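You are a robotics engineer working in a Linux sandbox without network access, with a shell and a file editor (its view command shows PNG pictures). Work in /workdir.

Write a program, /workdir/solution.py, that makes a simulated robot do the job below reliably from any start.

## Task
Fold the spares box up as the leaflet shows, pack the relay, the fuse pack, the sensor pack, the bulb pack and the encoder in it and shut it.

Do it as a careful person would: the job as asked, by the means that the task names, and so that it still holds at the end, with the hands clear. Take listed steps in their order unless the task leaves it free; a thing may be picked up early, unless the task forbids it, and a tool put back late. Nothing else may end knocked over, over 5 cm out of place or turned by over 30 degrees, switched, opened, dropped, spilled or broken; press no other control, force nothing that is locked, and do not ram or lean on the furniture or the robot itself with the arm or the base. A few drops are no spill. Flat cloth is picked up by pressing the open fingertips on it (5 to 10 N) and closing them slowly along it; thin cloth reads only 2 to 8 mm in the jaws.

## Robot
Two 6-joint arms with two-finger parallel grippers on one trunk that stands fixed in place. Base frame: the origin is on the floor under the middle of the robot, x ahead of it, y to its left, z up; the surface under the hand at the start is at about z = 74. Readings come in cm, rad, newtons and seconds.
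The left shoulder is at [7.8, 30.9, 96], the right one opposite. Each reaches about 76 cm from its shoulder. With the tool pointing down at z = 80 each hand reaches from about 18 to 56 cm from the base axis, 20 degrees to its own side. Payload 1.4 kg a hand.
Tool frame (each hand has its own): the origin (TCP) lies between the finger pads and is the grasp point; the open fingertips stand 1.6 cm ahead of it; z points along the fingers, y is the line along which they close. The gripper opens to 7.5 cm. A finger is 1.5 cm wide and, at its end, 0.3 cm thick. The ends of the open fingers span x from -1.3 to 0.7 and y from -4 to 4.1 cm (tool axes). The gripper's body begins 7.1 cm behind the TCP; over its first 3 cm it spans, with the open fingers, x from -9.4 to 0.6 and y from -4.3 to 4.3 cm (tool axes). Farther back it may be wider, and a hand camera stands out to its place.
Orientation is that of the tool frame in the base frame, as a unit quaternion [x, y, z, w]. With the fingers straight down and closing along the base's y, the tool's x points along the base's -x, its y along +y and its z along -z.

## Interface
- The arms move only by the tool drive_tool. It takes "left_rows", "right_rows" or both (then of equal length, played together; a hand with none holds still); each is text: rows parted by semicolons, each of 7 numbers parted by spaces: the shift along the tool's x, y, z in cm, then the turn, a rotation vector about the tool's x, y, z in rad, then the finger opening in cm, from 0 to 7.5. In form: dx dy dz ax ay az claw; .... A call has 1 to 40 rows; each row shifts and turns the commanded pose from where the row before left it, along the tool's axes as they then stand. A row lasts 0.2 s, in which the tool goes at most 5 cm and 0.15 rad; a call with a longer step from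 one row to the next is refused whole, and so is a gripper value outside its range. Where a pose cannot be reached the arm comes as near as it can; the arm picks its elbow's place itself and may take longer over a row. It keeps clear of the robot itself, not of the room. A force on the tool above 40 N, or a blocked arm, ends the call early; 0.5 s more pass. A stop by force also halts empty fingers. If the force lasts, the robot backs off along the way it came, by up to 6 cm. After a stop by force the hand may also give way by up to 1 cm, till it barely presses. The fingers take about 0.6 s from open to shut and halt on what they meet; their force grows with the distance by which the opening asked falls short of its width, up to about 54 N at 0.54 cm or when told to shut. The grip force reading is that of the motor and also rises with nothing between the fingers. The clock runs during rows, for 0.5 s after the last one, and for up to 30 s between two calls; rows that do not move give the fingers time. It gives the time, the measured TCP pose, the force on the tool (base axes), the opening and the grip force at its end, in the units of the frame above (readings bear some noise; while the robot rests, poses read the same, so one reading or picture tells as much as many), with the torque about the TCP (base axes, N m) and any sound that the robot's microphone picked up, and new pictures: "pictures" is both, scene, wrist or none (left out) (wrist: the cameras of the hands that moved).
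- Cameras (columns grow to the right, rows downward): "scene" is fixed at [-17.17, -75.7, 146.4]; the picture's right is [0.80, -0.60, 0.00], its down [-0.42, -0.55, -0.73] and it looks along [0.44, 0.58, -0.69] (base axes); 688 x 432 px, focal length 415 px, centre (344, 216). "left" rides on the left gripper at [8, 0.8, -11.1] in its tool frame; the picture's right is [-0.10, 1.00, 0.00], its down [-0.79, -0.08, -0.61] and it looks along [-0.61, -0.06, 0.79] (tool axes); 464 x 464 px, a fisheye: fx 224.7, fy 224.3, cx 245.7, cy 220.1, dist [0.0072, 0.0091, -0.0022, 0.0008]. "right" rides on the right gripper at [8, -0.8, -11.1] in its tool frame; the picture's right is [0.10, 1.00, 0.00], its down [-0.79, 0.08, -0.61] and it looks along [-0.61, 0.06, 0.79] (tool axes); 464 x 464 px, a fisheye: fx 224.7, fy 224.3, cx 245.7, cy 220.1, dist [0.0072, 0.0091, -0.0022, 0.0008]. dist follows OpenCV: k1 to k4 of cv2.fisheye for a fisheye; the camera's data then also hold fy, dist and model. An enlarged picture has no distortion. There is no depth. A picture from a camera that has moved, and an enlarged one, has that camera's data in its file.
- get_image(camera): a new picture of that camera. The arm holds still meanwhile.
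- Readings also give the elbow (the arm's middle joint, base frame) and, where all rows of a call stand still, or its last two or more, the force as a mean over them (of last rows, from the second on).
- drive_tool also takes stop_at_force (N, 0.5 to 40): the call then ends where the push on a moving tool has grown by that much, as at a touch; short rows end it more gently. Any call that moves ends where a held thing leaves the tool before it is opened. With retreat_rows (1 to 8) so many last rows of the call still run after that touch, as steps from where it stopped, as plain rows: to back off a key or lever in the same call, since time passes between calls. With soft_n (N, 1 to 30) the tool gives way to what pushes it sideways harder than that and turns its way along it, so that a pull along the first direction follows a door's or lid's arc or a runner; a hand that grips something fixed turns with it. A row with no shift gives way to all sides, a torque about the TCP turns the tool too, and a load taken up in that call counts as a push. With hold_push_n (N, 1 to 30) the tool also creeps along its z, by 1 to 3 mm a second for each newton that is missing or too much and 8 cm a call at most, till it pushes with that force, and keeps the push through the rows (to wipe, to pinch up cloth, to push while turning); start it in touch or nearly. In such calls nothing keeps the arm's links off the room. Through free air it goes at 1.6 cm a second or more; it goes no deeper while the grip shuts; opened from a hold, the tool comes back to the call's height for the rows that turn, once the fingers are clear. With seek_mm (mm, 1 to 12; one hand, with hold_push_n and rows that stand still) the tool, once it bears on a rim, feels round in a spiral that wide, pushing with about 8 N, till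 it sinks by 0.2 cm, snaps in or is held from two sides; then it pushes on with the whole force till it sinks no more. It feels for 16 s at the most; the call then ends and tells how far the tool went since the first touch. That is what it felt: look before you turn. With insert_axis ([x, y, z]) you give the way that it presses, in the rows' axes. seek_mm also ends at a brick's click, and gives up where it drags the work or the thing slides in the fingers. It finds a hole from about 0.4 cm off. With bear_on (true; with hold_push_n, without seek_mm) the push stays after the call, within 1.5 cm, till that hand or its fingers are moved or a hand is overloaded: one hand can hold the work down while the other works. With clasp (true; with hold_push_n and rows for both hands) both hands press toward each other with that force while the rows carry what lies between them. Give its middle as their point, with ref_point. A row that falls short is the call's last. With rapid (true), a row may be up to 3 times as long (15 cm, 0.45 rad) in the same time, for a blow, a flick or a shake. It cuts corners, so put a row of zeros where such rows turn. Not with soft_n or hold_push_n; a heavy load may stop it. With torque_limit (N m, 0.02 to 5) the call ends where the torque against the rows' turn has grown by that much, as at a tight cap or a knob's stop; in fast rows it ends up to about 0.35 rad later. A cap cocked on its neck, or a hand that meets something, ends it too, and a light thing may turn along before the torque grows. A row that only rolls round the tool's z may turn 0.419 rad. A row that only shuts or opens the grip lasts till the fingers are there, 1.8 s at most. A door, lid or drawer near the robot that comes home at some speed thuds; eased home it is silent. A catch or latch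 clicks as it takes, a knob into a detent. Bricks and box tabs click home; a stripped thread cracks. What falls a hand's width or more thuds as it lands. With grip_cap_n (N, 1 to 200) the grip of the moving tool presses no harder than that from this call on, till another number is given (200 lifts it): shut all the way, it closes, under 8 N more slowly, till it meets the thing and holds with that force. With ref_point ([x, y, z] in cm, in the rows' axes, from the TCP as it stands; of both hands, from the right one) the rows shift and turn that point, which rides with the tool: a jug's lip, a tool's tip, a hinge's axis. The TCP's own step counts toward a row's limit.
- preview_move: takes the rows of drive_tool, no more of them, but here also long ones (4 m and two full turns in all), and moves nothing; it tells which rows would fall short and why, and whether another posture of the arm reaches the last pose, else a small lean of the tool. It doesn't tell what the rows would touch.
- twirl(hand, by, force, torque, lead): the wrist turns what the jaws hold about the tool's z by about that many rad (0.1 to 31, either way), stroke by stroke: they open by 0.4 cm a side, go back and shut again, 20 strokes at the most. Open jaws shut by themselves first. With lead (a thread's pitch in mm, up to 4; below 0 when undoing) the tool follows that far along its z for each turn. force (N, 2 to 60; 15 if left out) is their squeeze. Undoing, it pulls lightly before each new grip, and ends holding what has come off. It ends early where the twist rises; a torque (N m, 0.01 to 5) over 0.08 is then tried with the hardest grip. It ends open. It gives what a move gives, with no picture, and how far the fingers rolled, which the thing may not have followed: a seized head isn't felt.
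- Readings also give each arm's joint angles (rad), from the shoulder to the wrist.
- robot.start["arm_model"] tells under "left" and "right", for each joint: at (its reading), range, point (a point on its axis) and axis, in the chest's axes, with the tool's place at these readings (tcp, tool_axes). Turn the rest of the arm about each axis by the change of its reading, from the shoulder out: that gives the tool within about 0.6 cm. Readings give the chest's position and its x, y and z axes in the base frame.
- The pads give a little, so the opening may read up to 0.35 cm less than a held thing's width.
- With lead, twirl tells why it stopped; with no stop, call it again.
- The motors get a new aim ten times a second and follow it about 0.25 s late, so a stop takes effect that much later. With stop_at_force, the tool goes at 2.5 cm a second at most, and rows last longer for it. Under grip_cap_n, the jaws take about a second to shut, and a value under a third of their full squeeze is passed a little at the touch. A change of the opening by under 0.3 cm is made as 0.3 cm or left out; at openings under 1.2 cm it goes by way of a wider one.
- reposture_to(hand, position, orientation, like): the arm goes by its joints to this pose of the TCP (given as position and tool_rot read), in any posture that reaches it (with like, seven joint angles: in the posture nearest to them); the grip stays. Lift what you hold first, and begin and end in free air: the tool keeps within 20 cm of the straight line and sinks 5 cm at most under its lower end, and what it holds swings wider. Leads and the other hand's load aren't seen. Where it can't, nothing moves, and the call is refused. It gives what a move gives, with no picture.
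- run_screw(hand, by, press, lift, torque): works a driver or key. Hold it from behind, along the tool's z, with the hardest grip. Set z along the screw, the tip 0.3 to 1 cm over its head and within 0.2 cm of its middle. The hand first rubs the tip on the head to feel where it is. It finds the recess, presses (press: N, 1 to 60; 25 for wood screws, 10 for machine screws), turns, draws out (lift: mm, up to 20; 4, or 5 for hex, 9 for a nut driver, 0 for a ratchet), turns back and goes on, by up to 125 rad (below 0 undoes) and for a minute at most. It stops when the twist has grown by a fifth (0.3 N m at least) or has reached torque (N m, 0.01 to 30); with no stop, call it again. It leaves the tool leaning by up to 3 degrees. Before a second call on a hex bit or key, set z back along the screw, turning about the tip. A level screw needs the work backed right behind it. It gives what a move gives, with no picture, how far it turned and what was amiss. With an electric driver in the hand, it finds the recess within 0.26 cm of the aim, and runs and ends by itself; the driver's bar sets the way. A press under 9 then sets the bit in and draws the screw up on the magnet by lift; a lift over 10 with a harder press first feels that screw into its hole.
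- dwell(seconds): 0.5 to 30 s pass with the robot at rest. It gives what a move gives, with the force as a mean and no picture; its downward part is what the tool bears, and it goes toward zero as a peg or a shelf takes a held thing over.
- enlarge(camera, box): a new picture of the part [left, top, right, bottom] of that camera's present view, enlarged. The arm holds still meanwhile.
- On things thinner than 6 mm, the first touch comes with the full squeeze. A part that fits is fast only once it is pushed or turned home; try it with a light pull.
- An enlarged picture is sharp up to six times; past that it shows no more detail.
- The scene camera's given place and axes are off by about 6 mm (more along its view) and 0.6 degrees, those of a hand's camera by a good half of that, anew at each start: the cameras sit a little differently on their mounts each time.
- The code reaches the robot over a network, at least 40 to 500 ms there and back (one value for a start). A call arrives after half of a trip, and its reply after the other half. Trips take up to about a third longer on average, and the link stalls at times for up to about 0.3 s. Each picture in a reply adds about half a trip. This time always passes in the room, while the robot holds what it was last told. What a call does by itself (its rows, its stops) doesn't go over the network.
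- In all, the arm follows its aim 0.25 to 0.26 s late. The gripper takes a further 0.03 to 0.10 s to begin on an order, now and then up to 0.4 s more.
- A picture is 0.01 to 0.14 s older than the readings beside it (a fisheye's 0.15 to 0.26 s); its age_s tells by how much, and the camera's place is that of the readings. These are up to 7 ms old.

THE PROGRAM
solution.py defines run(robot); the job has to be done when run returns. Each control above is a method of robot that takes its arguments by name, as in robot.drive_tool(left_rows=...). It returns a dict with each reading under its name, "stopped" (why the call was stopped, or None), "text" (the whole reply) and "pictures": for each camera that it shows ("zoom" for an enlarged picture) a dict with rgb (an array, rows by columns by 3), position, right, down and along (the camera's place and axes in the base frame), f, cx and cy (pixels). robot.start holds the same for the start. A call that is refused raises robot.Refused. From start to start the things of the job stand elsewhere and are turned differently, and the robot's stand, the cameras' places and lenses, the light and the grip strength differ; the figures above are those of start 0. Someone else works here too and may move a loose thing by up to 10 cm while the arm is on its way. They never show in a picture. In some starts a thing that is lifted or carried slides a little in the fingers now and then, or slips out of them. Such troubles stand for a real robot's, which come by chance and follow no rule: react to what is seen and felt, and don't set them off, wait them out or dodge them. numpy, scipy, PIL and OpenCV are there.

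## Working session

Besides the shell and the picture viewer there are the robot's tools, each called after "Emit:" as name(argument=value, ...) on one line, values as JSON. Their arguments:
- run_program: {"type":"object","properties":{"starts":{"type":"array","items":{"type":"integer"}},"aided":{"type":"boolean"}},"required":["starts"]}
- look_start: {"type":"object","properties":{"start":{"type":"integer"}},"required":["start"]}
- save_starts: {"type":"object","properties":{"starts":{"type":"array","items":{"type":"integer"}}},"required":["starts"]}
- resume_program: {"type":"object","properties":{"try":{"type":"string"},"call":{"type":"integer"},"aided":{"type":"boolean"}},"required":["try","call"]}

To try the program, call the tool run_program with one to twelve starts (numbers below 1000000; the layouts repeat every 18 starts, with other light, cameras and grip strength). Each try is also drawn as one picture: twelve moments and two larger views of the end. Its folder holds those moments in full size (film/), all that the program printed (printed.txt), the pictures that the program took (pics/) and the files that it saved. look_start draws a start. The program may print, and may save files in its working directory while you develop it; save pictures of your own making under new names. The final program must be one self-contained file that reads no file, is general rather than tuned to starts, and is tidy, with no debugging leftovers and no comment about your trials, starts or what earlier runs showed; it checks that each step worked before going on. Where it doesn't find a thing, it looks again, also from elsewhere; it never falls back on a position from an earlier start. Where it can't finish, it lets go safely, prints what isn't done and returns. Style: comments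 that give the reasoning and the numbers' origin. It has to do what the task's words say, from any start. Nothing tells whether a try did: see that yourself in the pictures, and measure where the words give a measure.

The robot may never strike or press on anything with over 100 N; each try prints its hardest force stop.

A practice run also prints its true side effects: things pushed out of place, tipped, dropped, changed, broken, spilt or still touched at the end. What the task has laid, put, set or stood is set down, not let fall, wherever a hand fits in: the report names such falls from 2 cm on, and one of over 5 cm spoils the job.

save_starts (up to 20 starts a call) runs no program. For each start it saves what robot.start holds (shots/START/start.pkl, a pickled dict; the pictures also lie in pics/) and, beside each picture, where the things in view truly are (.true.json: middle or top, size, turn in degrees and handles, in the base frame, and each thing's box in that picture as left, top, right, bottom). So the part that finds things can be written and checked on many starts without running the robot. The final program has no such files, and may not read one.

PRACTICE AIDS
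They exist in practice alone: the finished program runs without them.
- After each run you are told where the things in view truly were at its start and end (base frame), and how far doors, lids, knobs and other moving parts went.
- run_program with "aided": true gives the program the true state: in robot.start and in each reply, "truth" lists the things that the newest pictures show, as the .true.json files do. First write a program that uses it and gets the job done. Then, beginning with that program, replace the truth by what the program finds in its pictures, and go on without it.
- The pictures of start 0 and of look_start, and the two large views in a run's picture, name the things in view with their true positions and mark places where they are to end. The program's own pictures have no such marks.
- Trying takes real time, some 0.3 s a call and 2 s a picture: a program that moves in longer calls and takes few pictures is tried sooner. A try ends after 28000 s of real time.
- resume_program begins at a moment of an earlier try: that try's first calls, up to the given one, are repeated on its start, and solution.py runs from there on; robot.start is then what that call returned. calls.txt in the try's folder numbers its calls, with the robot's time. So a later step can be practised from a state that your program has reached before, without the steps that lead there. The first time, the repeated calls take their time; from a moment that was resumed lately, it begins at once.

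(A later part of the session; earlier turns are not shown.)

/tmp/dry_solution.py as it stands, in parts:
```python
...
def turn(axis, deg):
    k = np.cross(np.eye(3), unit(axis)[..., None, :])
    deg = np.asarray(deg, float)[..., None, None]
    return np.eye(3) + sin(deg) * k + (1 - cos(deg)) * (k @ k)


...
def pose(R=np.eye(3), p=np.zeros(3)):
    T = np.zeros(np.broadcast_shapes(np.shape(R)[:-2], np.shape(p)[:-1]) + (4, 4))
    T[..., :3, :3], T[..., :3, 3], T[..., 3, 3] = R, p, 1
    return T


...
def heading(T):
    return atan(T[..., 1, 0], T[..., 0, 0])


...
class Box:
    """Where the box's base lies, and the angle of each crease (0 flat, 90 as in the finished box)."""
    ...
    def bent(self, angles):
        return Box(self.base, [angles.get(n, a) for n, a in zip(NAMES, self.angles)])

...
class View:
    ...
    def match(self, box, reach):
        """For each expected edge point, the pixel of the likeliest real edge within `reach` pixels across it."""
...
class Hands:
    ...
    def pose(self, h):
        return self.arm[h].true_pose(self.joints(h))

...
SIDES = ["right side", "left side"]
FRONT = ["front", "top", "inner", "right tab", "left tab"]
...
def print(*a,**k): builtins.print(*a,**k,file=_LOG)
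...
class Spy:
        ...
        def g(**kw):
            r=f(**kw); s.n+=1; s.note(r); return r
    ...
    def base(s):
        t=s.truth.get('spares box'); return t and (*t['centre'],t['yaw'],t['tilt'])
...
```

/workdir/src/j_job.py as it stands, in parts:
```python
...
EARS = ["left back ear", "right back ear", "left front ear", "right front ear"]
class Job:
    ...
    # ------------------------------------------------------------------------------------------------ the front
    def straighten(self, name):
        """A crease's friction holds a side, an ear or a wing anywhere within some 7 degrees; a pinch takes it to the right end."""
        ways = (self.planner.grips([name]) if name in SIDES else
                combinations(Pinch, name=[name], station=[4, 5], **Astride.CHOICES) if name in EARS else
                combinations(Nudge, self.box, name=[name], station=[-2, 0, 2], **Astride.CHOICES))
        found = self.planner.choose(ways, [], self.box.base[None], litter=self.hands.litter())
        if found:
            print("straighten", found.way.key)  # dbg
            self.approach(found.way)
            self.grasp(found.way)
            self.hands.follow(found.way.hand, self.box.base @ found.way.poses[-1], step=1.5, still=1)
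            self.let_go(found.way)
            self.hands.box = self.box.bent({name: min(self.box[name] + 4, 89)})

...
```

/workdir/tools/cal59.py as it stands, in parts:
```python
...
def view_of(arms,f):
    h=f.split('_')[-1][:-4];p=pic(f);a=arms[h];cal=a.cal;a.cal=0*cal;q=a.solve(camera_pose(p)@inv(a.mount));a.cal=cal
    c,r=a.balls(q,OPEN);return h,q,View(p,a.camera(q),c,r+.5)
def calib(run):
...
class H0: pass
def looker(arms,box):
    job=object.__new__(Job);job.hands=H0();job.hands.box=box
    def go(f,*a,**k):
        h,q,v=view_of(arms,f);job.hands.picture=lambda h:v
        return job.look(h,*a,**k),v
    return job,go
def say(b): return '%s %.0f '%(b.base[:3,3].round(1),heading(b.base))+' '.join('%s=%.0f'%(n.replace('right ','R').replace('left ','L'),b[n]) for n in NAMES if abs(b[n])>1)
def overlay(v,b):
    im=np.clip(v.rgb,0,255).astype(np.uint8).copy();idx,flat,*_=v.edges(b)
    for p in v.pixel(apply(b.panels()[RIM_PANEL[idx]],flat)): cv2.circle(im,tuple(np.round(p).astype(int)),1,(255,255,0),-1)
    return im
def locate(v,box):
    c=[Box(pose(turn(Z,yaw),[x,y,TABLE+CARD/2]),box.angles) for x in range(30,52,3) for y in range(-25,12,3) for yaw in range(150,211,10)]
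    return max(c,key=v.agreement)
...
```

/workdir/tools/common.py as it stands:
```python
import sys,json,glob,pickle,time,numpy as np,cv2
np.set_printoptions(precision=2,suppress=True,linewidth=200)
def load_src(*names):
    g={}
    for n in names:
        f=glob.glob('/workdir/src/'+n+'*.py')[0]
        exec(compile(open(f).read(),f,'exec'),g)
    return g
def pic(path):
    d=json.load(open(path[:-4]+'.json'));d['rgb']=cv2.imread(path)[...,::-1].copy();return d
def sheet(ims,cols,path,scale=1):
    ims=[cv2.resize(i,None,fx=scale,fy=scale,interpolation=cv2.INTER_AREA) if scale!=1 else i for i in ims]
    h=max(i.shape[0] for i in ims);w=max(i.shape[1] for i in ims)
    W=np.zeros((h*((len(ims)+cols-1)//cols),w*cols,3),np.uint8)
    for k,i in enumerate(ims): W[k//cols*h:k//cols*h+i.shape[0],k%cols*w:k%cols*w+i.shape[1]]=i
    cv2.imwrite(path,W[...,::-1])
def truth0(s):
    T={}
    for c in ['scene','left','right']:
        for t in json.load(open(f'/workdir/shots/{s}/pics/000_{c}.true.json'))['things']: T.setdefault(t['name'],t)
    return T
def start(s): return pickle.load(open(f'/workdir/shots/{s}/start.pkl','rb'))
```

```bash
cd /workdir; cat > /tmp/e104.py <<'E'
import sys;sys.path.insert(0,'/workdir/tools')
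from cal59 import *
A={**dict.fromkeys(FRONT[:3]+SIDES+EARS,88),'right wing':80,'left wing':80,'flap':70};ims=[]
arms,box,F=calib('104');box=locate(view_of(arms,F[753])[2],box.bent(A));job,go=looker(arms,box)
for n in (753,751,749,755,757,739,728,726,715,707,697,686,662,639,626,605):
    ok,v=go(F[n],{'flap':(0,95)},3,sure=False);print(n,bool(ok),job.box.base[:2,3].round(1),round(job.box['flap']));ims.append(overlay(v,job.box))
sheet(ims[:12],4,'/tmp/p.png')
E
export OMP_NUM_THREADS=1 OPENBLAS_NUM_THREADS=1; cd tools; time python3 /tmp/e104.py
```

```text
753 True [38.7 -9.8] 58
751 True [38.7 -9.9] 58
749 True [ 38.7 -10. ] 58
755 True [38.5 -9.9] 59
757 True [ 38.5 -10. ] 60
739 True [ 38.7 -10. ] 60
728 True [ 38.9 -10.1] 60
726 True [38.9 -9.8] 59
715 True [ 34.6 -16.7] 59
707 True [ 34.9 -16.9] 58
697 True [ 34.7 -16.6] 60
686 True [ 35.1 -17.1] 73
662 True [ 34.6 -17.1] 74
639 False [ 34.6 -17.1] 74
626 True [ 35.  -17.5] 74
605 True [ 32.  -16.9] 36
real	0m31.133s
user	0m29.915s
sys	0m0.889s
```

View /tmp/p.png

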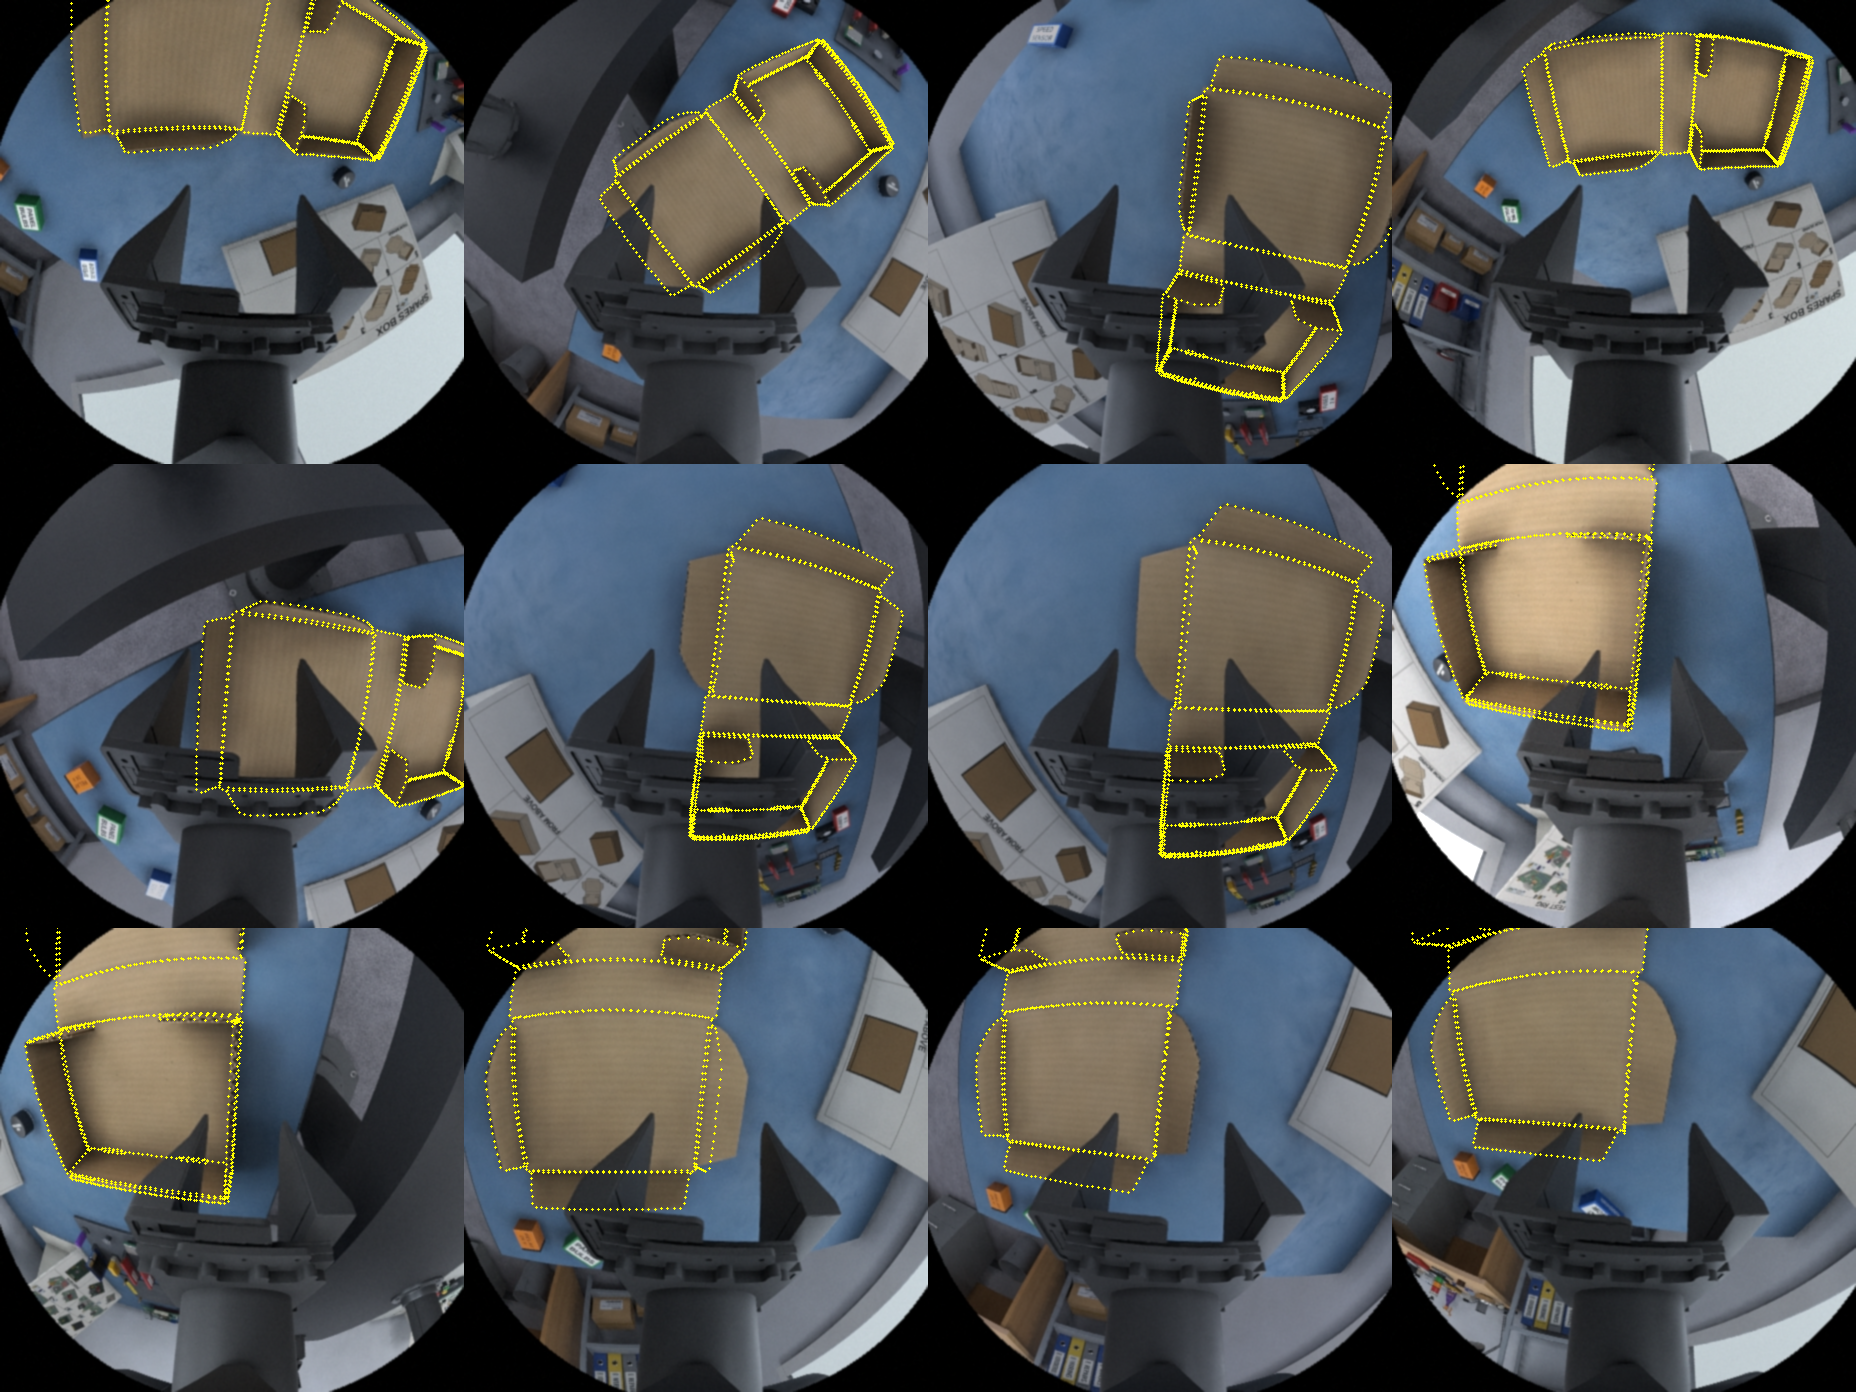

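```bash
cd /workdir; cat > /tmp/e104.py <<'E'
import sys;sys.path.insert(0,'/workdir/tools')
from cal59 import *
A={**dict.fromkeys(FRONT[:3]+SIDES+EARS,88),'right wing':88,'left wing':88,'flap':70};ims=[]
arms,box,F=calib('104');box=Box(pose(turn(Z,heading(locate(view_of(arms,F[753])[2],box.bent(A)).base)),[38.6,-9.9,74.15])).bent(A);job,go=looker(arms,box)
for n,R in ((757,{}),(766,{}),(770,{}),(776,{}),(792,{'back':(0,45)}),(794,{'back':(0,45)})):
    ok,v=go(F[n],{'flap':(30,95),**R},3,sure=False);print(n,bool(ok),say(job.box));ims.append(overlay(v,job.box))
arms,box,F=calib('105');box=Box(pose(turn(Z,176),[38.3,-15.5,74.15])).bent({**A,'back':16,'flap':74});job,go=looker(arms,box)
for n in [k for k in sorted(F) if k<=914][-4:][::-1]:
    ok,v=go(F[n],{EARS[0]:(65,100),EARS[1]:(65,100)},3,sure=False);print(n,bool(ok),say(job.box));ims.append(overlay(v,job.box))
    if n in(914,909): ims.append(np.clip(v.rgb,0,255).astype(np.uint8))
sheet(ims[:12],4,'/tmp/p.png')
E
export OMP_NUM_THREADS=1 OPENBLAS_NUM_THREADS=1; cd tools; time python3 /tmp/e104.py; sed -n '/^def search/,/^def find_blank/p' ../src/d_see.py; grep -n "SIZES" -A3 ../src/*.py | head -20
```

```text
757 True [ 38.5 -10.   74.1] 151 front=88 top=88 inner=88 flap=60 Rside=89 Rfront ear=88 Rback ear=88 Rwing=87 Lside=89 Lfront ear=88 Lback ear=88 Lwing=88
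766 True [ 38.3 -10.   74.1] 151 front=88 top=88 inner=88 flap=77 Rside=89 Rfront ear=88 Rback ear=88 Rwing=87 Lside=89 Lfront ear=88 Lback ear=88 Lwing=88
770 True [38.2 -9.8 74.1] 151 front=89 top=88 inner=88 flap=65 Rside=90 Rfront ear=88 Rback ear=88 Rwing=87 Lside=90 Lfront ear=88 Lback ear=88 Lwing=88
776 True [38.  -9.8 74.2] 151 front=88 top=88 inner=88 flap=77 Rside=89 Rfront ear=88 Rback ear=88 Rwing=87 Lside=89 Lfront ear=88 Lback ear=88 Lwing=90
792 True [38.6 -9.3 74.1] 152 front=90 top=88 inner=88 back=20 flap=74 Rside=88 Rfront ear=88 Rback ear=88 Rwing=87 Lside=90 Lfront ear=88 Lback ear=90 Lwing=90
794 True [38.2 -9.  74.1] 152 front=92 top=88 inner=88 back=21 flap=72 Rside=89 Rfront ear=88 Rback ear=88 Rwing=87 Lside=90 Lfront ear=88 Lback ear=90 Lwing=90
914 True [ 38.2 -15.1  74.1] 176 front=87 top=88 inner=88 back=15 flap=74 Rside=88 Rfront ear=88 Rback ear=88 Rwing=87 Lside=89 Lfront ear=88 Lback ear=77 Lwing=88
909 True [ 38.3 -15.5  74.1] 176 front=87 top=88 inner=88 back=16 flap=74 Rside=89 Rfront ear=88 Rback ear=108 Rwing=88 Lside=90 Lfront ear=88 Lback ear=79 Lwing=89
905 True [ 38.1 -15.8  74.1] 175 front=89 top=88 inner=88 back=16 flap=74 Rside=90 Rfront ear=88 Rback ear=91 Rwing=88 Lside=90 Lfront ear=88 Lback ear=74 Lwing=89
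898 True [ 38.1 -15.7  74.1] 175 front=90 top=88 inner=88 back=15 flap=74 Rside=91 Rfront ear=87 Rback ear=96 Rwing=88 Lside=91 Lfront ear=88 Lback ear=95 Lwing=89
def search(view, box, slack, ranges):
    """Coarse fit of the box's place and of the angles in `ranges`."""
    box = shifted(view, box, slack, [n for names in ranges for n in names.split(",")])
    if len(ranges) == 2:                   # two creases may hide each other's error, so all their pairs are tried
        grids = [[dict.fromkeys(names.split(","), a) for a in np.linspace(*ends, 9)] for names, ends in ranges.items()]
        box = max((box.bent({**a, **b}) for a, b in itertools.product(*grids)), key=view.agreement)
    box = swung(view, box, ranges, 4)
    for step in (.4, .2):
        for _ in range(8):
            best = max([box] + [box.moved(*(s * step * e * [1, 1, 3])) for e in np.eye(3) for s in (1, -1)], key=view.agreement)
            if best is box:
                break
            box = best
    return swung(view, box, ranges, 3)


def refine(view, box, lift, spread, reaches=(10, 6, 4, 3)):
    """Fine fit to the edges. `lift` (cm) and `spread` (degrees, for each crease) say how far the box may seem to be
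    off the table and its creases off their known angles. Returns the box, the edge points that agree with it and
    the number that don't."""
    known = box.angles
    weight = 1 / np.r_[5, 5, lift, lift * 2, lift * 2, 15, spread[1:]] ** 2
    for reach in reaches:
        index, flat, n, seen, refuted = view.match(box, reach)
        if len(index) < 15:
            return box, None, refuted
        for _ in range(3):
            T = box.panels()
            p = apply(T[RIM_PANEL[index]], flat)
            miss = ((view.pixel(p) - seen) * n).sum(1)
            slope = np.stack([((view.pixel(p + .01 * e) - seen) * n).sum(1) - miss for e in np.eye(3)], 1) / .01
            axes = np.vstack([np.eye(3), rotate(T, AXIS)[1:]])
            pivots = np.vstack([np.tile(T[0, :3, 3], (3, 1)), apply(T, PIVOT)[1:]])
            swings = (np.cross(axes, p[:, None] - pivots) * slope[:, None]).sum(-1) * np.radians(1)
            J = np.c_[slope, swings * np.vstack([np.ones((3, len(p))), CARRIES[1:, RIM_PANEL[index]]]).T]
            # Neighbouring points share their errors, so each counts as good to 2 pixels only.
            w = .25 / (1 + (3 * miss / reach) ** 2) ** 2
            off = np.r_[0, 0, T[0, 2, 3] - TABLE - CARD / 2, np.degrees([-T[0, 1, 2], T[0, 0, 2]]), 0, (box.angles - known)[1:]]
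            x = -np.linalg.solve(J.T @ (J * w[:, None]) + np.diag(weight), J.T @ (w * miss) + weight * off)
            box = Box(pose(spin(np.radians(x[3:6])) @ T[0, :3, :3], T[0, :3, 3] + x[:3]), box.angles + np.r_[0, x[6:]])
    good = abs(miss) < 1.5
    return box, (index[good], flat[good], n[good], seen[good]), refuted + (~good).sum()


# The table is mapped in cells of 0.5 cm, over all that the arms can reach.
CELL, CORNER = 0.5, np.array([-10.0, -90.0])
GRID = np.stack([*np.meshgrid(*(c + CELL * np.arange(n) for c, n in zip(CORNER, (220, 320))), indexing="ij"),
                 np.full((220, 320), TABLE)], -1)


def lookup(field, points):
    cell = np.clip(np.round((points[..., :2] - CORNER) / CELL).astype(int), 0, np.array(field.shape) - 1)
    return field[cell[..., 0], cell[..., 1]]


def find_blank(views):
../src/e_room.py:5:SIZES = {"relay": (3.6, 2.8, 2.2), "fuse pack": (5.5, 3, 1.8), "sensor pack": (6.6, 3, 2.2), "bulb pack": (4.8, 3.4, 2),
../src/e_room.py-6-         "encoder": (3.8, 3.8, 2.4)}
../src/e_room.py-7-
../src/e_room.py-8-
--
../src/e_room.py:13:        self.name, self.T, self.size = name, T, np.array(SIZES[name])
../src/e_room.py-14-        self.stuck = False             # whether the hands have failed to get it out of the way, so that plans must go round it
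../src/e_room.py-15-        grid = np.array(list(itertools.product(np.linspace(-1, 1, 7), np.linspace(-1, 1, 5), (0, 1, 2))))
../src/e_room.py-16-        if name == "encoder":
--
../src/j_job.py:119:        for name in SIZES:
../src/j_job.py-120-            item = Item(name, pose(p=apply(self.box.base, -20 * Y)))
../src/j_job.py-121-            if not self.sight(views, item, anywhere=True):
../src/j_job.py-122-                views += self.seek(item, anywhere=True)
real	0m12.861s
user	0m12.415s
sys	0m0.429s
```

View /tmp/p.png

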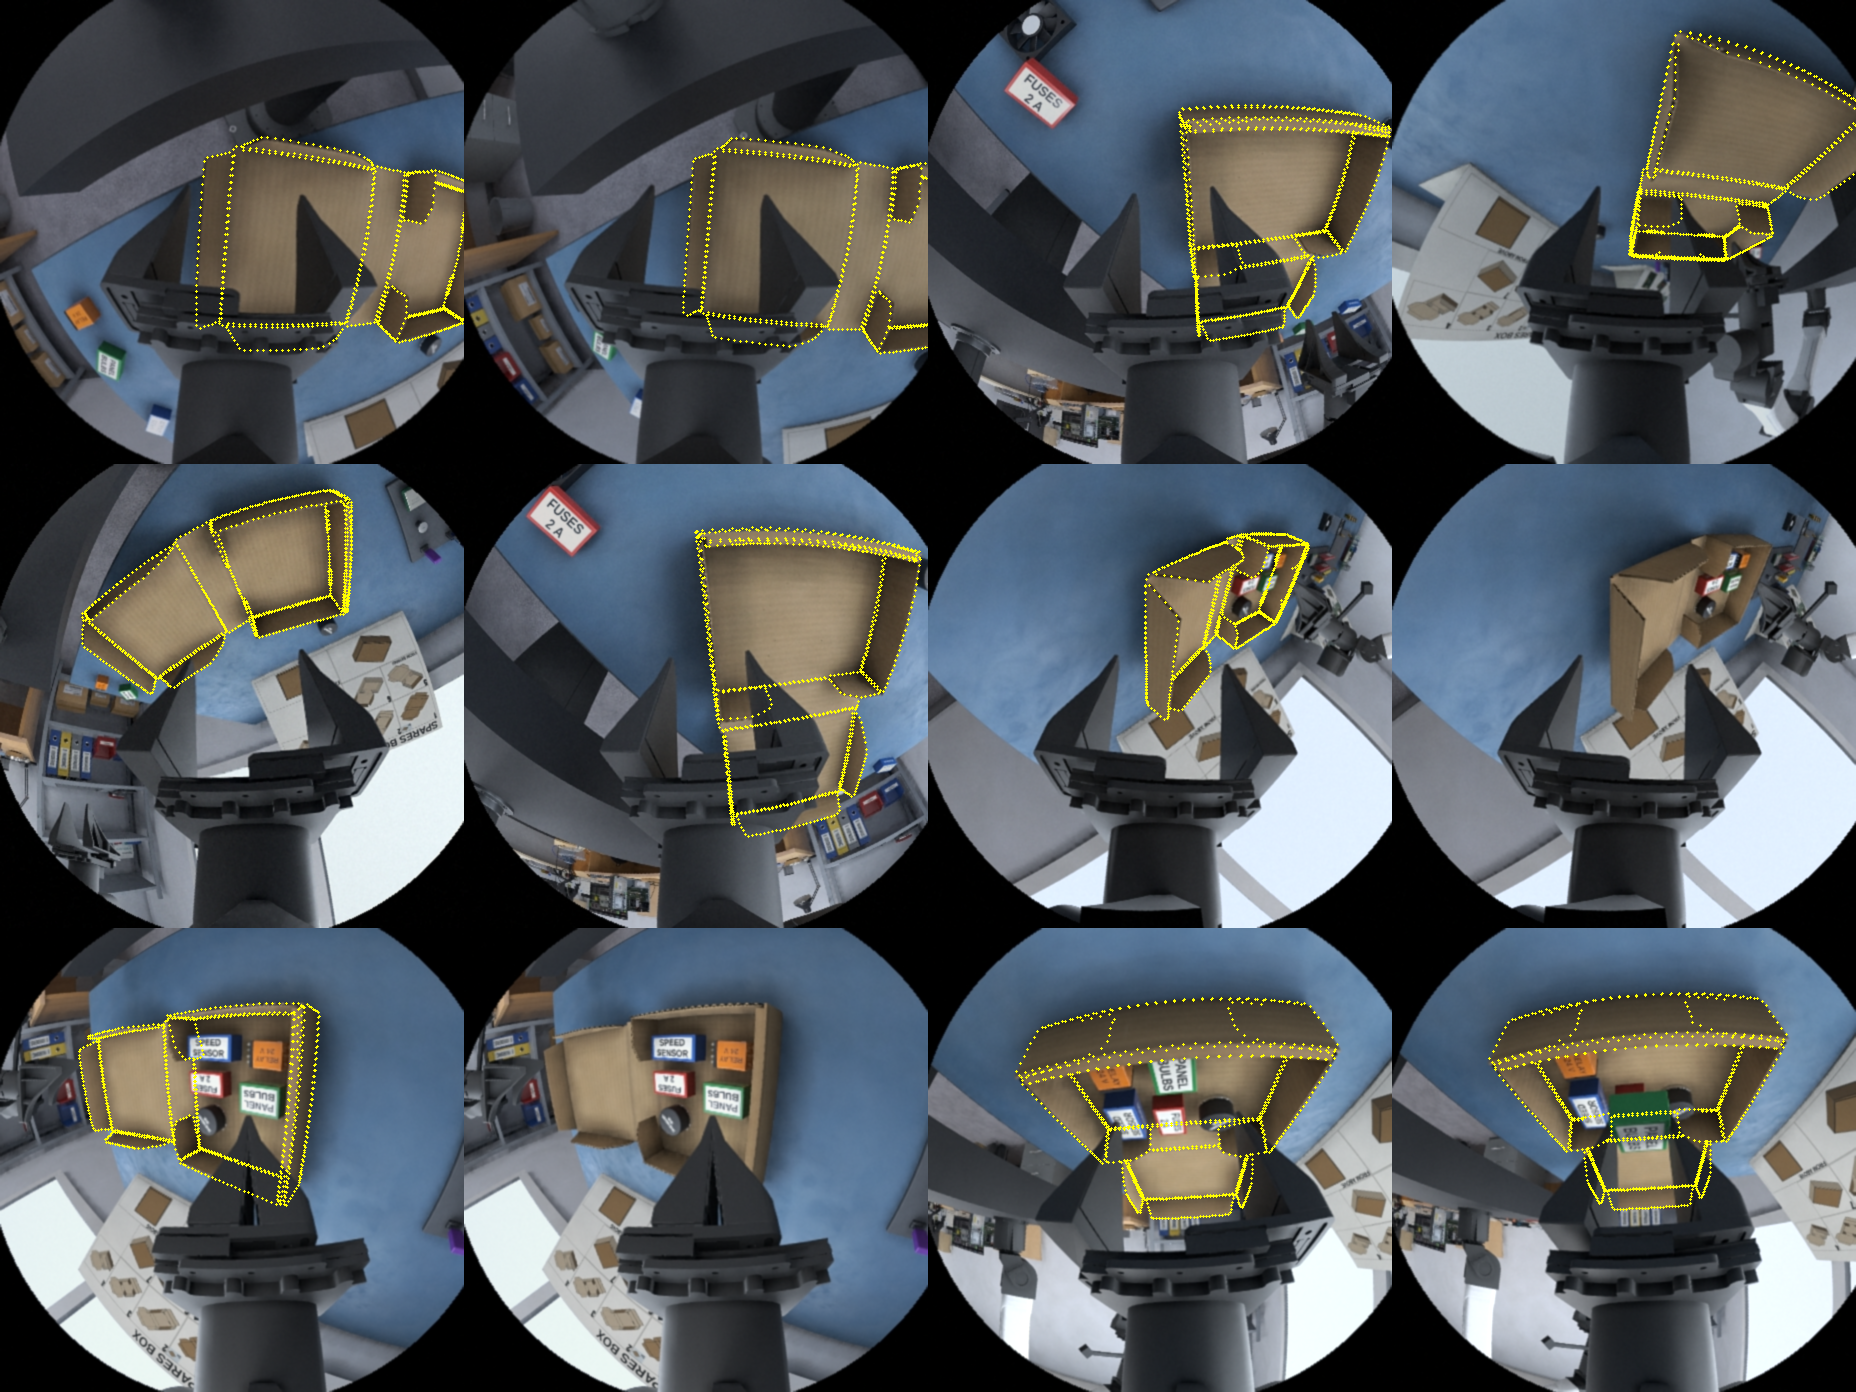

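```bash
cd /workdir; sed -n 1,75p src/c_box.py | cut -c1-170; for f in runs/05[03478]_*/log.txt; do x=$(sed -n '/===== raising the front/,/===== folding the lid/p' $f | grep -o "FAILED.*\|^straighten ('[A-Za-z]*', '[a-z ]*'\|^CK" | cut -c1-44 | sed 's/FAILED the //; s/straighten //' | tr '\n' ';'); case "$x" in *inner*|*Pinch*) echo $f $x;; esac; done; cat runs/059_start103/printed.txt; cat tools/dry.py
```

```text
# ---------------------------------------------------------------------------------------------------- the box
# The blank, measured on pictures of it, in the box's own frame: x toward its right side, y toward the lid, z up from
# the middle of the card. Each panel: parent, a point on its crease, the crease's axis, and its outline when flat.
CARD = 0.3


def _mirrored(half):
    return half + [(-x, y) for x, y in half[::-1]]


PANELS = {
    "base": (None, (0, 0), X, _mirrored([(9.65, -8.16), (9.65, 8.16)])),
    "front": ("base", (0, -8.16), -X, _mirrored([(9.8, -12.95), (9.8, -8.16)])),
    "top": ("front", (0, -12.95), -X, _mirrored([(9.4, -13.63), (9.4, -12.95)])),
    "inner": ("top", (0, -13.63), -X, _mirrored([(9.1, -18.3), (9.4, -13.63)])),
    "back": ("base", (0, 8.16), X, _mirrored([(9.65, 8.16), (9.65, 13.0)])),
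    "lid": ("back", (0, 13.0), X, _mirrored([(9.25, 13.0), (9.25, 28.32)])),
    "flap": ("lid", (0, 28.32), X, _mirrored([(8.7, 28.32), (7.55, 32.3)])),
}
for _n, _s in (("right", 1), ("left", -1)):
    for _name, _parent, _point, _axis, _outline in (
            ("side", "base", (9.65, 0), -_s * Y, [(9.65, -7.82), (14.48, -7.82), (14.48, 7.82), (9.65, 7.82)]),
            ("front ear", _n + " side", (0, -7.82), -X,
             [(10, -13.75), (13.3, -13.75), (14.27, -11.75), (14.27, -7.82), (10, -7.82)]),
            ("back ear", _n + " side", (0, 7.82), X, [(10, 7.82), (14.27, 7.82), (14.27, 11.4), (13.3, 13.35), (10, 13.35)]),
            ("wing", "lid", (9.17, 0), -_s * Y,
             [(9.17, 13.65), (10, 13.85), (11.2, 14.8), (12.4, 16.4), (13.2, 18), (13.2, 26.15), (9.17, 27.7)]),
            ("tab", "inner", (0, -18.3), -X, [(3.8, -18.6), (6.85, -18.6), (7.05, -18.3), (3.6, -18.3)])):
        PANELS[_n + " " + _name] = (_parent, (_s * _point[0], _point[1]), _axis, [(_s * x, y) for x, y in _outline][::_s])
NAMES = list(PANELS)
PARENT = [NAMES.index(p[0] or "base") for p in PANELS.values()]
PIVOT = np.array([(*p[1], 0) for p in PANELS.values()], float)
AXIS = np.array([p[2] for p in PANELS.values()])
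OUTLINE = [np.array(p[3], np.float32) for p in PANELS.values()]
CARRIES = np.eye(len(NAMES), dtype=bool)            # [a, b]: panel b swings with the crease of panel a
for _k in range(len(NAMES) - 1, 0, -1):
    CARRIES[PARENT[_k]] |= CARRIES[_k]


def _inside(k, points):
    """How deep flat points lie inside the (convex) outline of panel k."""
    a = OUTLINE[k]
    along = unit(np.roll(a, -1, 0) - a)
    inward = np.c_[-along[:, 1], along[:, 0]]
    return (points[..., :2] @ inward.T - (a * inward).sum(1)).min(-1)


def _samples():
    """Points 0.6 cm apart round each panel (panel, place, outward normal, is it a cut edge), and some on its face."""
    rim, face = [], []
    for k, corners in enumerate(OUTLINE):
        for a, b in zip(corners, np.roll(corners, -1, 0)):
            count, normal = max(1, int(norm(b - a) / .6)), unit([b[1] - a[1], a[0] - b[0]])
            for p in a + (np.arange(count)[:, None] + .5) / count * (b - a):
                joined = any(_inside(j, p + .05 * normal) > 0 for j in range(len(NAMES)) if k == PARENT[j] or j == PARENT[k])
                rim.append((k, *p, 0, *normal, 0, not joined))
        grid = np.stack(np.meshgrid(np.arange(-14.4, 15, 1.6), np.arange(-18, 33, 1.6)), -1).reshape(-1, 2)
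        face += [(k, *p, 0) for p in np.vstack([grid[_inside(k, grid) > 0], corners])]
    rim, face = np.array(rim), np.array(face)
    return rim[:, 0].astype(int), rim[:, 1:4], rim[:, 4:7], rim[:, 7] > 0, face[:, 0].astype(int), face[:, 1:]


RIM_PANEL, RIM, RIM_NORMAL, RIM_CUT, FACE_PANEL, FACE = _samples()


class Box:
    """Where the box's base lies, and the angle of each crease (0 flat, 90 as in the finished box)."""

    def __init__(self, base, angles=None):
        self.base, self.angles = base, np.zeros(len(NAMES)) if angles is None else np.array(angles, float)

    def __getitem__(self, names):
        """The angle of a crease, or the sum for several that are parted by commas."""
        return sum(self.angles[NAMES.index(name)] for name in names.split(","))
runs/050_start13/log.txt front wall springs open;front wall springs open;inner wall does not go down;inner wall does not go down;inner wall does not go down;front wall springs open;inner wall does not go down;inner wall does not go down;
runs/053_start15/log.txt ('Hold', 'right side';inner wall does not go down;CK;
runs/053_start2/log.txt ('Hold', 'left side';front wall springs open;('Hold', 'left side';inner wall does not go down;inner wall does not go down;('Hold', 'left side';inner wall does not go down;left hand was stopped at the fron;left hand was stopped at the fron;inner wall does not go down;CK;
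runs/054_start21/log.txt ('Hold', 'right side';('Pinch', 'right front ear';CK;
runs/054_start35/log.txt ('Hold', 'right side';('Pinch', 'right front ear';CK;
runs/057_start29/log.txt ('Hold', 'left side';left hand was stopped at the fron;box or an item has been moved;inner wall does not go down;CK;
runs/057_start31/log.txt front is not between the fingers;front is not between the fingers;front is not between the fingers;('Hold', 'right side';('Hold', 'left side';('Pinch', 'right front ear';front wall does not come up;front is not between the fingers;left hand was stopped at the fron;front is not between the fingers;front is not between the fingers;
runs/058_start31/log.txt ('Hold', 'right side';('Hold', 'left side';('Pinch', 'right front ear';inner wall does not go down;('Hold', 'left side';left hand was stopped at the fron;('Hold', 'right side';inner wall does not go down;inner wall does not go down;('Hold', 'right side';('Hold', 'left side';inner wall does not go down;('Hold', 'right side';inner wall does not go down;('Hold', 'right side';left hand was stopped at the fron;('Hold', 'left side';front wall is not between the fin;
runs/058_start40/log.txt left hand was stopped at the fron;left hand was stopped at the fron;('Hold', 'right side';('Hold', 'left side';('Pinch', 'right front ear';front wall springs open;CK;
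Trying again, since the inner wall does not go down.
Trying again, since the inner wall does not go down.
Trying again, since the inner wall does not go down.
Trying again, since the inner wall does not go down.
Trying again, since the inner wall does not go down.
Trying again, since the inner wall does not go down.
Trying again, since the left hand was stopped at the front.
Not done: raising the front wall and locking it over the ears, folding the lid's wings and flap up, raising the lid, packing the items, shutting the lid; the left hand was stopped at the front.
"""dry run with a fake robot: python3 dry.py RUN... (old survey runs) or new checkpoints"""
from common import *
import os,sys,io,builtins,traceback
import i2
from multiprocessing import Pool
src=''.join(open(f).read() for f in sorted(glob.glob('/workdir/src/*.py')))+open('/workdir/dev3/hooks.py').read()
open('/tmp/dry_solution.py','w').write(src)
def one(run,keep=False,last=99,first=1):
    os.chdir('/workdir/tools')
    s=int(run.split('start')[1])%18;new=glob.glob(f'/workdir/runs/{run}/ck_*_s1.pkl')
    if not new: V,blank,s,arms=i2.views(run)
    os.makedirs(f'/tmp/dry/{run}',exist_ok=True);os.chdir(f'/tmp/dry/{run}')
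    g={};exec(compile(src,'/tmp/dry_solution.py','exec'),g);G=type('G',(),g);pr=g['print']
    class Refused(Exception): pass
    class Fake:
        def __init__(f): f.start=start(s);f.Refused=Refused;f.t=0;f.cpu=time.process_time();f.maxcpu=0
        def tick(f,dt):
            c=time.process_time()-f.cpu;f.maxcpu=max(f.maxcpu,c);f.t+=dt+.3+min(c,30);f.cpu=time.process_time()
            if c>8: pr('      CPU %.0f'%c)
            return dict(time_s=f.t,stopped=None,text='')
        def drive_tool(f,left_rows=None,right_rows=None,**k):
            r=np.array([[float(v) for v in row.split()] for row in (left_rows or right_rows).split(';')])
            assert len(r)<=40 and np.isfinite(r).all() and G.norm(r[:,:3]).max()<=5 and G.norm(r[:,3:6]).max()<=.15 and 0<=r[:,6].min() and r[:,6].max()<=7.5,(r,)
            return f.tick(.2*len(r)+.5)
        def reposture_to(f,**k): return f.tick(1.5)
        def dwell(f,seconds): return f.tick(seconds)
    fake=Fake();spy=G.Spy(fake)
    if new:
        job=G.revive(pickle.load(open(new[0],'rb')),spy);H=job.hands
        if not hasattr(H.room,'to_doubt'):
            import ck
            V=ck.survey_views(run)[1];os.chdir(f'/tmp/dry/{run}')
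            for v in V: v.__class__=G.View
            H.room=G.Room(V,H.box,H.loose)
    else:
        job=G.Job(spy);H=job.hands
        for h in G.HANDS: H.arm[h].cal=arms[h].cal
        H.box=G.Box(blank.base)
        V=[(lambda v:(v.__setattr__('__class__',G.View),v)[1])(v) for v in V]
        H.room=G.Room(V,H.box)
        for name in G.SIZES:
            item=G.Item(name,G.pose(p=G.apply(H.box.base,-20*G.Y)))
            if not job.sight(V,item,anywhere=True): pr('NOT FOUND',name);continue
            H.loose.append(item)
        H.room=G.Room(V,H.box,H.loose)
    T=truth0(s)
    for i in H.loose: pr(i.name,i.T[:2,3],T.get(i.name,{}).get('centre'))
    pr('box',H.box.base[:2,3],G.heading(H.box.base))
    def setq(h,q): H.now[h+'_joint angles']=np.insert(q*H.arm[h].sign+H.arm[h].zero,2,0)
    state=dict(width=.3,angles={})
    for h in G.HANDS: H.bias[h]*=0
    play=H.play
    def fplay(h,postures,claws=None,lead=0,**k):
        k.pop('pictures',0)
        q=np.reshape(postures,(-1,6))
        if H.arm[h].room(q).min()<-3: pr('      ROOM %.0f'%H.arm[h].room(q).min(),traceback.extract_stack(limit=4)[0].name,traceback.extract_stack(limit=4)[1].name)
        play(h,postures,claws,lead,**k)
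        if not np.array_equal(q[-1],aim0[h]) or True:
            if postures is not prev[h]: setq(h,np.clip(q[-1],H.arm[h].low,H.arm[h].high))
        prev[h]=H.aim[h]
        H.now[h+'_opening']=max(H.claw[h],state['width'])
    aim0=dict(H.aim);prev=dict(H.aim);H.play=fplay
    H.picture=lambda h:(fake.tick(1),None)[1]
    def look(h,ranges={},slack=1.5,rival=None,sure=True):
        fake.tick(2);H.box=H.box.bent(state['angles']);state['angles']={};return True
    job.look=look;job.notice=lambda v:None;job.sight=lambda *a,**k:True
    def after(name,f):
        old=getattr(job,name)
        def new(*a,**k):
            r=old(*a,**k);f(*a,**k);return r
        setattr(job,name,new)
    after('lift',lambda way,force:state['angles'].update({'top':12,'inner':12} if way.name=='top' else {way.name:36}))
    after('hook',lambda way,force,last:state['angles'].update({way.name:(88 if way.angle>70 else 84) if last>149 else 81}))
    after('rock',lambda way,**k:state['angles'].update(dict.fromkeys(G.FRONT[:3]+G.SIDES+G.EARS[2:],90)))
    after('seat',lambda:setattr(H,'clicks',2))
    carry=job.carry
    def fcarry(item,way,*a,**k):
        state['width']=way.width
        try: carry(item,way,*a,**k)
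        finally: state['width']=.3
    job.carry=fcarry
    def tuck(way):
        for l,o in((way.NEAR+1,6.6),(way.LANDS+3,4)): H.follow(way.hand,H.box.base@way.tuck(l,o),o)
        H.follow(way.hand,H.box.base@[G.raised(way.path[-1],up) for up in (0,2,8)],7.5)
    job.tuck=tuck;job.tell=lambda *a:None
    g['save']=lambda job,tag:pr('CK',tag,'%.0fs'%fake.t) or ims.append(G.room_picture(H,None)[:180,20:260])
    ims=[G.room_picture(H,None)[:180,20:260]]
    if keep and last==1: return G,job
    try: G.proceed(job,first,last);H.retire();out='ok'
    except Exception as e: pr(traceback.format_exc()[-1500:]);out=repr(e)
    if keep: return G,job
    g['_LOG'].close();log=open('log.txt').read();sheet([i[...,::-1] for i in ims],5,'rooms.png',1.5)
    return '%s %s t=%.0f maxcpu %.0f draws %d carries %d rakes %d fails %d room %d'%(run,out[:150],fake.t,fake.maxcpu,log.count('\ndraw'),log.count('\ncarry'),log.count('\nrake'),log.count('Trying again'),log.count('ROOM'))
if __name__=='__main__':
    runs=sys.argv[1:] or i2.RUNS
    for r in Pool(2).imap(one,runs): print(r,flush=True)
```

```bash
cd /workdir; for r in 058_start31 053_start2; do echo "#### $r"; sed -n '/===== raising the front/,/===== folding the lid/p' runs/$r/log.txt | python3 -c "
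import sys,re
prev=''
for l in sys.stdin:
    l=l.rstrip()
    if l.startswith('  look'):
        x=' '.join(re.findall(r' ((?:[RL]fe|[RL]side|front|top|inner)=\S+)',l));k=re.sub(r'=\d+','',x).replace('?','')
        if k!=prev: print('   ',l[7:11],x)
        prev=k
    elif re.match(r'straighten|   FAILED|\(.Roll|\(.Hoist',l): print(l[:140].replace('np.int64','').replace('np.float64',''))
    elif l.startswith('    goal'): g=l
    if 'FAILED the inner' in l: print(g[:90])
" | tail -42; done
```

```text
#### 058_start31
('Roll', -2, -42, 'left', 1, -15) ('Hold', 'right side', 'right', 3, 1, -36, 18.0, 2.2, (0), 11) cost 4.6
    472  front=55/51 top=27/55 inner=28/1 Rside=83/81 Rfe=89/97 Lside=83/80? Lfe=85/86
    476  front=52/51 top=27/55 inner=28/1 Rside=83/90 Rfe=89/97 Lside=83/80? Lfe=85/86
   FAILED the inner wall does not go down
    goal 149 at 131 lag 0.3 off [ 0.2  -0.34  1.16] fw 12.0 op 2.6 g4
    511  front=57/52 top=30/55 inner=30/3 Rside=83/81 Rfe=90/94 Lside=82/80 Lfe=85/86
('Roll', -2, -50, 'left', -1, -15) ('Hold', 'left side', 'right', 3, -1, 36, 18.0, 2.2, (0), 11) cost 6.4
('Roll', -2, -50, 'left', -1, -15) ('Hold', 'left side', 'right', 3, -1, 36, 18.0, 2.2, (0), 11) cost 6.4
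    519  front=52/52 top=29/55 inner=30/3 Rside=82/81? Rfe=90/94 Lside=83/90 Lfe=85/87
   FAILED the inner wall does not go down
    goal 150 at 129 lag 0.3 off [ 0.17 -0.34  1.27] fw 11.6 op 2.9 g14
    553  front=56/52 top=30/55 inner=28/3 Rside=82/80 Rfe=90/98 Lside=82/80 Lfe=85/86
('Roll', 2, -34, 'left', 1, 0) ('Hold', 'right side', 'right', 3, 1, -36, 18.0, 2.2, (0), 11) cost 6.2
straighten ('Hold', 'right side', 'right', 3, 1, 0, 0.0, 2.2, (0), 0)
straighten ('Hold', 'left side', 'right', 3, -1, 0, 0.0, 2.2, (0), 0)
    564  front=56/52 top=30/55 inner=27/3 Rside=85/81? Rfe=90/98? Lside=81/80 Lfe=85/86
('Roll', 0, -42, 'left', 1, 0) ('Hold', 'right side', 'right', 3, 1, -36, 18.0, 2.2, (0), 11) cost 6.3
    573  front=55/51 top=30/55 inner=27/3 Rside=83/80 Rfe=90/98 Lside=84/80? Lfe=85/86
    579  front=53/51 top=30/55 inner=27/3 Rside=84/91 Rfe=90/98 Lside=85/80? Lfe=85/86
   FAILED the inner wall does not go down
    goal 152 at 131 lag 0.4 off [ 0.1  -0.26  1.25] fw 12.0 op 2.6 g4
    613  front=58/52 top=31/55 inner=31/5 Rside=82/81 Rfe=90/97 Lside=83/80 Lfe=85/86
('Roll', 2, -34, 'left', -1, 0) ('Hold', 'left side', 'right', 3, -1, 36, 18.0, 2.2, (0), 11) cost 7.8
straighten ('Hold', 'right side', 'right', 3, 1, 0, 0.0, 2.2, (0), 0)
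('Roll', 2, -34, 'left', 1, 0) ('Hold', 'right side', 'right', 3, 1, -36, 18.0, 2.2, (0), 11) cost 6.7
    638  front=55/52 top=29/55 inner=29/5 Rside=85/90 Rfe=91/97 Lside=82/80? Lfe=84/86
   FAILED the inner wall does not go down
    goal 147 at 126 lag 0.6 off [ 0.03 -0.18  1.29] fw 12.0 op 2.8 g4
    673  front=53/52 top=20/55 inner=47/5 Rside=84/81 Rfe=91/99 Lside=81/80 Lfe=84/86
('Roll', -2, -42, 'left', -1, 15) ('Hold', 'right side', 'right', 3, -1, 0, 18.0, 2.2, (0), 11) cost 6.1
straighten ('Hold', 'right side', 'right', -3, 1, 0, 0.0, 2.2, (0), 0)
('Roll', -2, -42, 'left', -1, 15) ('Hold', 'right side', 'right', 3, -1, 0, 18.0, 2.2, (0), 11) cost 6.1
    696  front=52/41 top=18/55 inner=45/5 Rside=87/80 Rfe=91/98 Lside=82/80? Lfe=85/86
    700  front=49/42 top=17/55 inner=45/5 Rside=87/92 Rfe=91/98 Lside=81/80? Lfe=85/86
   FAILED the left hand was stopped at the front
    724  front=27/21 top=26/54 inner=24/0 Rside=83/81 Rfe=91/98 Lside=81/80 Lfe=85/86
('Roll', 0, -50, 'left', -1, 30) ('Hold', 'right side', 'right', 3, -1, 0, 18.0, 2.2, (0), 11) cost 6.5
straighten ('Hold', 'left side', 'right', -3, 1, 0, 0.0, 2.2, (0), 0)
('Roll', 0, -50, 'left', -1, 30) ('Hold', 'right side', 'right', 3, -1, 0, 18.0, 2.2, (0), 11) cost 6.9
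    749  front=27/22 top=26/54 inner=24/0 Rside=86/80 Rfe=91/98 Lside=83/80? Lfe=87/86
    754  front=25/22 top=26/54 inner=25/0 Rside=86/91 Rfe=91/98 Lside=81/80? Lfe=87/86
   FAILED the front wall is not between the fingers
#### 053_start2
('Roll', 0, -50, 'left', 1, -15) ('Hold', 'right side', 'right', 3, 1, -36, 18.0, 2.2, (0), 11) cost 4.9
    458  front=49/52 top=51/30 inner=45/64 Rside=84/83 Rfe=96/90 Lside=84/80? Lfe=88/87
    464  front=50/52 top=51/30 inner=45/64 Rside=84/91 Rfe=96/90 Lside=84/80? Lfe=88/87
   FAILED the inner wall does not go down
    goal 119 at 98 lag 1.3 off [-0.41  0.28  1.39] fw 12.0 op 2.7 g0
    494  front=48/53 top=51/40 inner=47/53 Rside=84/83 Rfe=96/95 Lside=83/80 Lfe=88/88
('Roll', -2, -42, 'left', 1, 0) ('Hold', 'right side', 'right', 3, 1, -36, 18.0, 2.2, (0), 11) cost 5.5
('Roll', -2, -42, 'left', 1, 0) ('Hold', 'right side', 'right', 3, 1, -36, 18.0, 2.2, (0), 11) cost 5.5
    503  front=47/52 top=49/40 inner=46/53 Rside=86/91 Rfe=96/95 Lside=83/80? Lfe=87/88
   FAILED the inner wall does not go down
    goal 119 at 98 lag 0.4 off [-0.22 -0.63  0.86] fw 11.2 op 2.7 g0
    533  front=47/53 top=49/36 inner=46/57 Rside=86/83 Rfe=96/95 Lside=83/80 Lfe=87/88
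('Roll', 0, -34, 'left', 1, 0) ('Hold', 'right side', 'right', 3, 1, -36, 18.0, 2.2, (0), 11) cost 6.8
straighten ('Hold', 'left side', 'left', -3, 1, -24, 0.0, 2.2, (0), 0)
('Roll', 0, -34, 'left', 1, 0) ('Hold', 'right side', 'right', 3, 1, -36, 18.0, 2.2, (0), 11) cost 6.7
    550  front=56/52 top=42/36 inner=48/57 Rside=85/83 Rfe=96/95 Lside=83/80? Lfe=87/88
    556  front=53/52 top=43/36 inner=49/57 Rside=87/90 Rfe=96/95 Lside=84/80? Lfe=87/88
   FAILED the inner wall does not go down
    goal 115 at 94 lag 0.2 off [-0.42 -1.02  0.71] fw 7.8 op 2.6 g0
    587  front=48/53 top=54/40 inner=47/64 Rside=85/83 Rfe=96/95 Lside=83/80 Lfe=87/86
('Roll', 2, -42, 'left', 1, -15) ('Hold', 'right side', 'right', 3, 1, -36, 18.0, 2.2, (0), 11) cost 7.2
('Roll', 2, -42, 'left', 1, -15) ('Hold', 'right side', 'right', 3, 1, -36, 18.0, 2.2, (0), 11) cost 7.2
    595  front=47/52 top=56/40 inner=49/64 Rside=84/91 Rfe=96/95 Lside=83/80? Lfe=87/86
   FAILED the left hand was stopped at the front
    618  front=47/52 top=55/40 inner=48/65 Rside=84/83 Rfe=96/94 Lside=84/80 Lfe=87/86
('Roll', -2, -50, 'left', 1, -15) ('Hold', 'right side', 'right', 3, 1, -36, 18.0, 2.2, (0), 11) cost 8.1
('Roll', -2, -50, 'left', 1, -15) ('Hold', 'right side', 'right', 3, 1, -36, 18.0, 2.2, (0), 11) cost 8.1
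    626  front=45/52 top=56/40 inner=49/65 Rside=86/92 Rfe=96/94 Lside=84/80? Lfe=87/86
   FAILED the left hand was stopped at the front
    650  front=47/52 top=54/40 inner=47/65 Rside=85/83 Rfe=96/95 Lside=83/80 Lfe=87/86
('Roll', 0, -42, 'left', 1, 0) ('Hold', 'right side', 'right', 3, 1, -36, 18.0, 2.2, (0), 11) cost 9.2
('Roll', 0, -42, 'left', 1, 0) ('Hold', 'right side', 'right', 3, 1, -36, 18.0, 2.2, (0), 11) cost 9.2
    657  front=47/52 top=56/40 inner=48/65 Rside=86/91 Rfe=96/95 Lside=83/80? Lfe=86/86
   FAILED the inner wall does not go down
    goal 131 at 110 lag -0.4 off [-0.23 -1.64  0.96] fw 8.4 op 2.9 g0
    686  front=48/53 top=54/40 inner=46/65 Rside=85/83 Rfe=96/95 Lside=83/80 Lfe=86/85
('Roll', 2, -34, 'left', 1, 15) ('Hold', 'right side', 'right', 3, 1, -36, 18.0, 2.2, (0), 11) cost 9.6
('Roll', 2, -34, 'left', 1, 15) ('Hold', 'right side', 'right', 3, 1, -36, 18.0, 2.2, (0), 11) cost 9.6
    695  front=49/53 top=57/40 inner=49/64 Rside=85/91 Rfe=96/95 Lside=83/80? Lfe=86/85
    720  front=91/90 top=90/75 inner=90/104 Rside=91/91 Rfe=90/90 Lside=91/88 Lfe=90/90
    737  front=91/90 top=90/74 inner=90/105 Rside=90/89 Rfe=90/90 Lside=90/88 Lfe=90/90
    746  front=90/90 top=90/81 inner=90/98 Rside=90/89 Rfe=90/90 Lside=89/89 Lfe=90/90
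```

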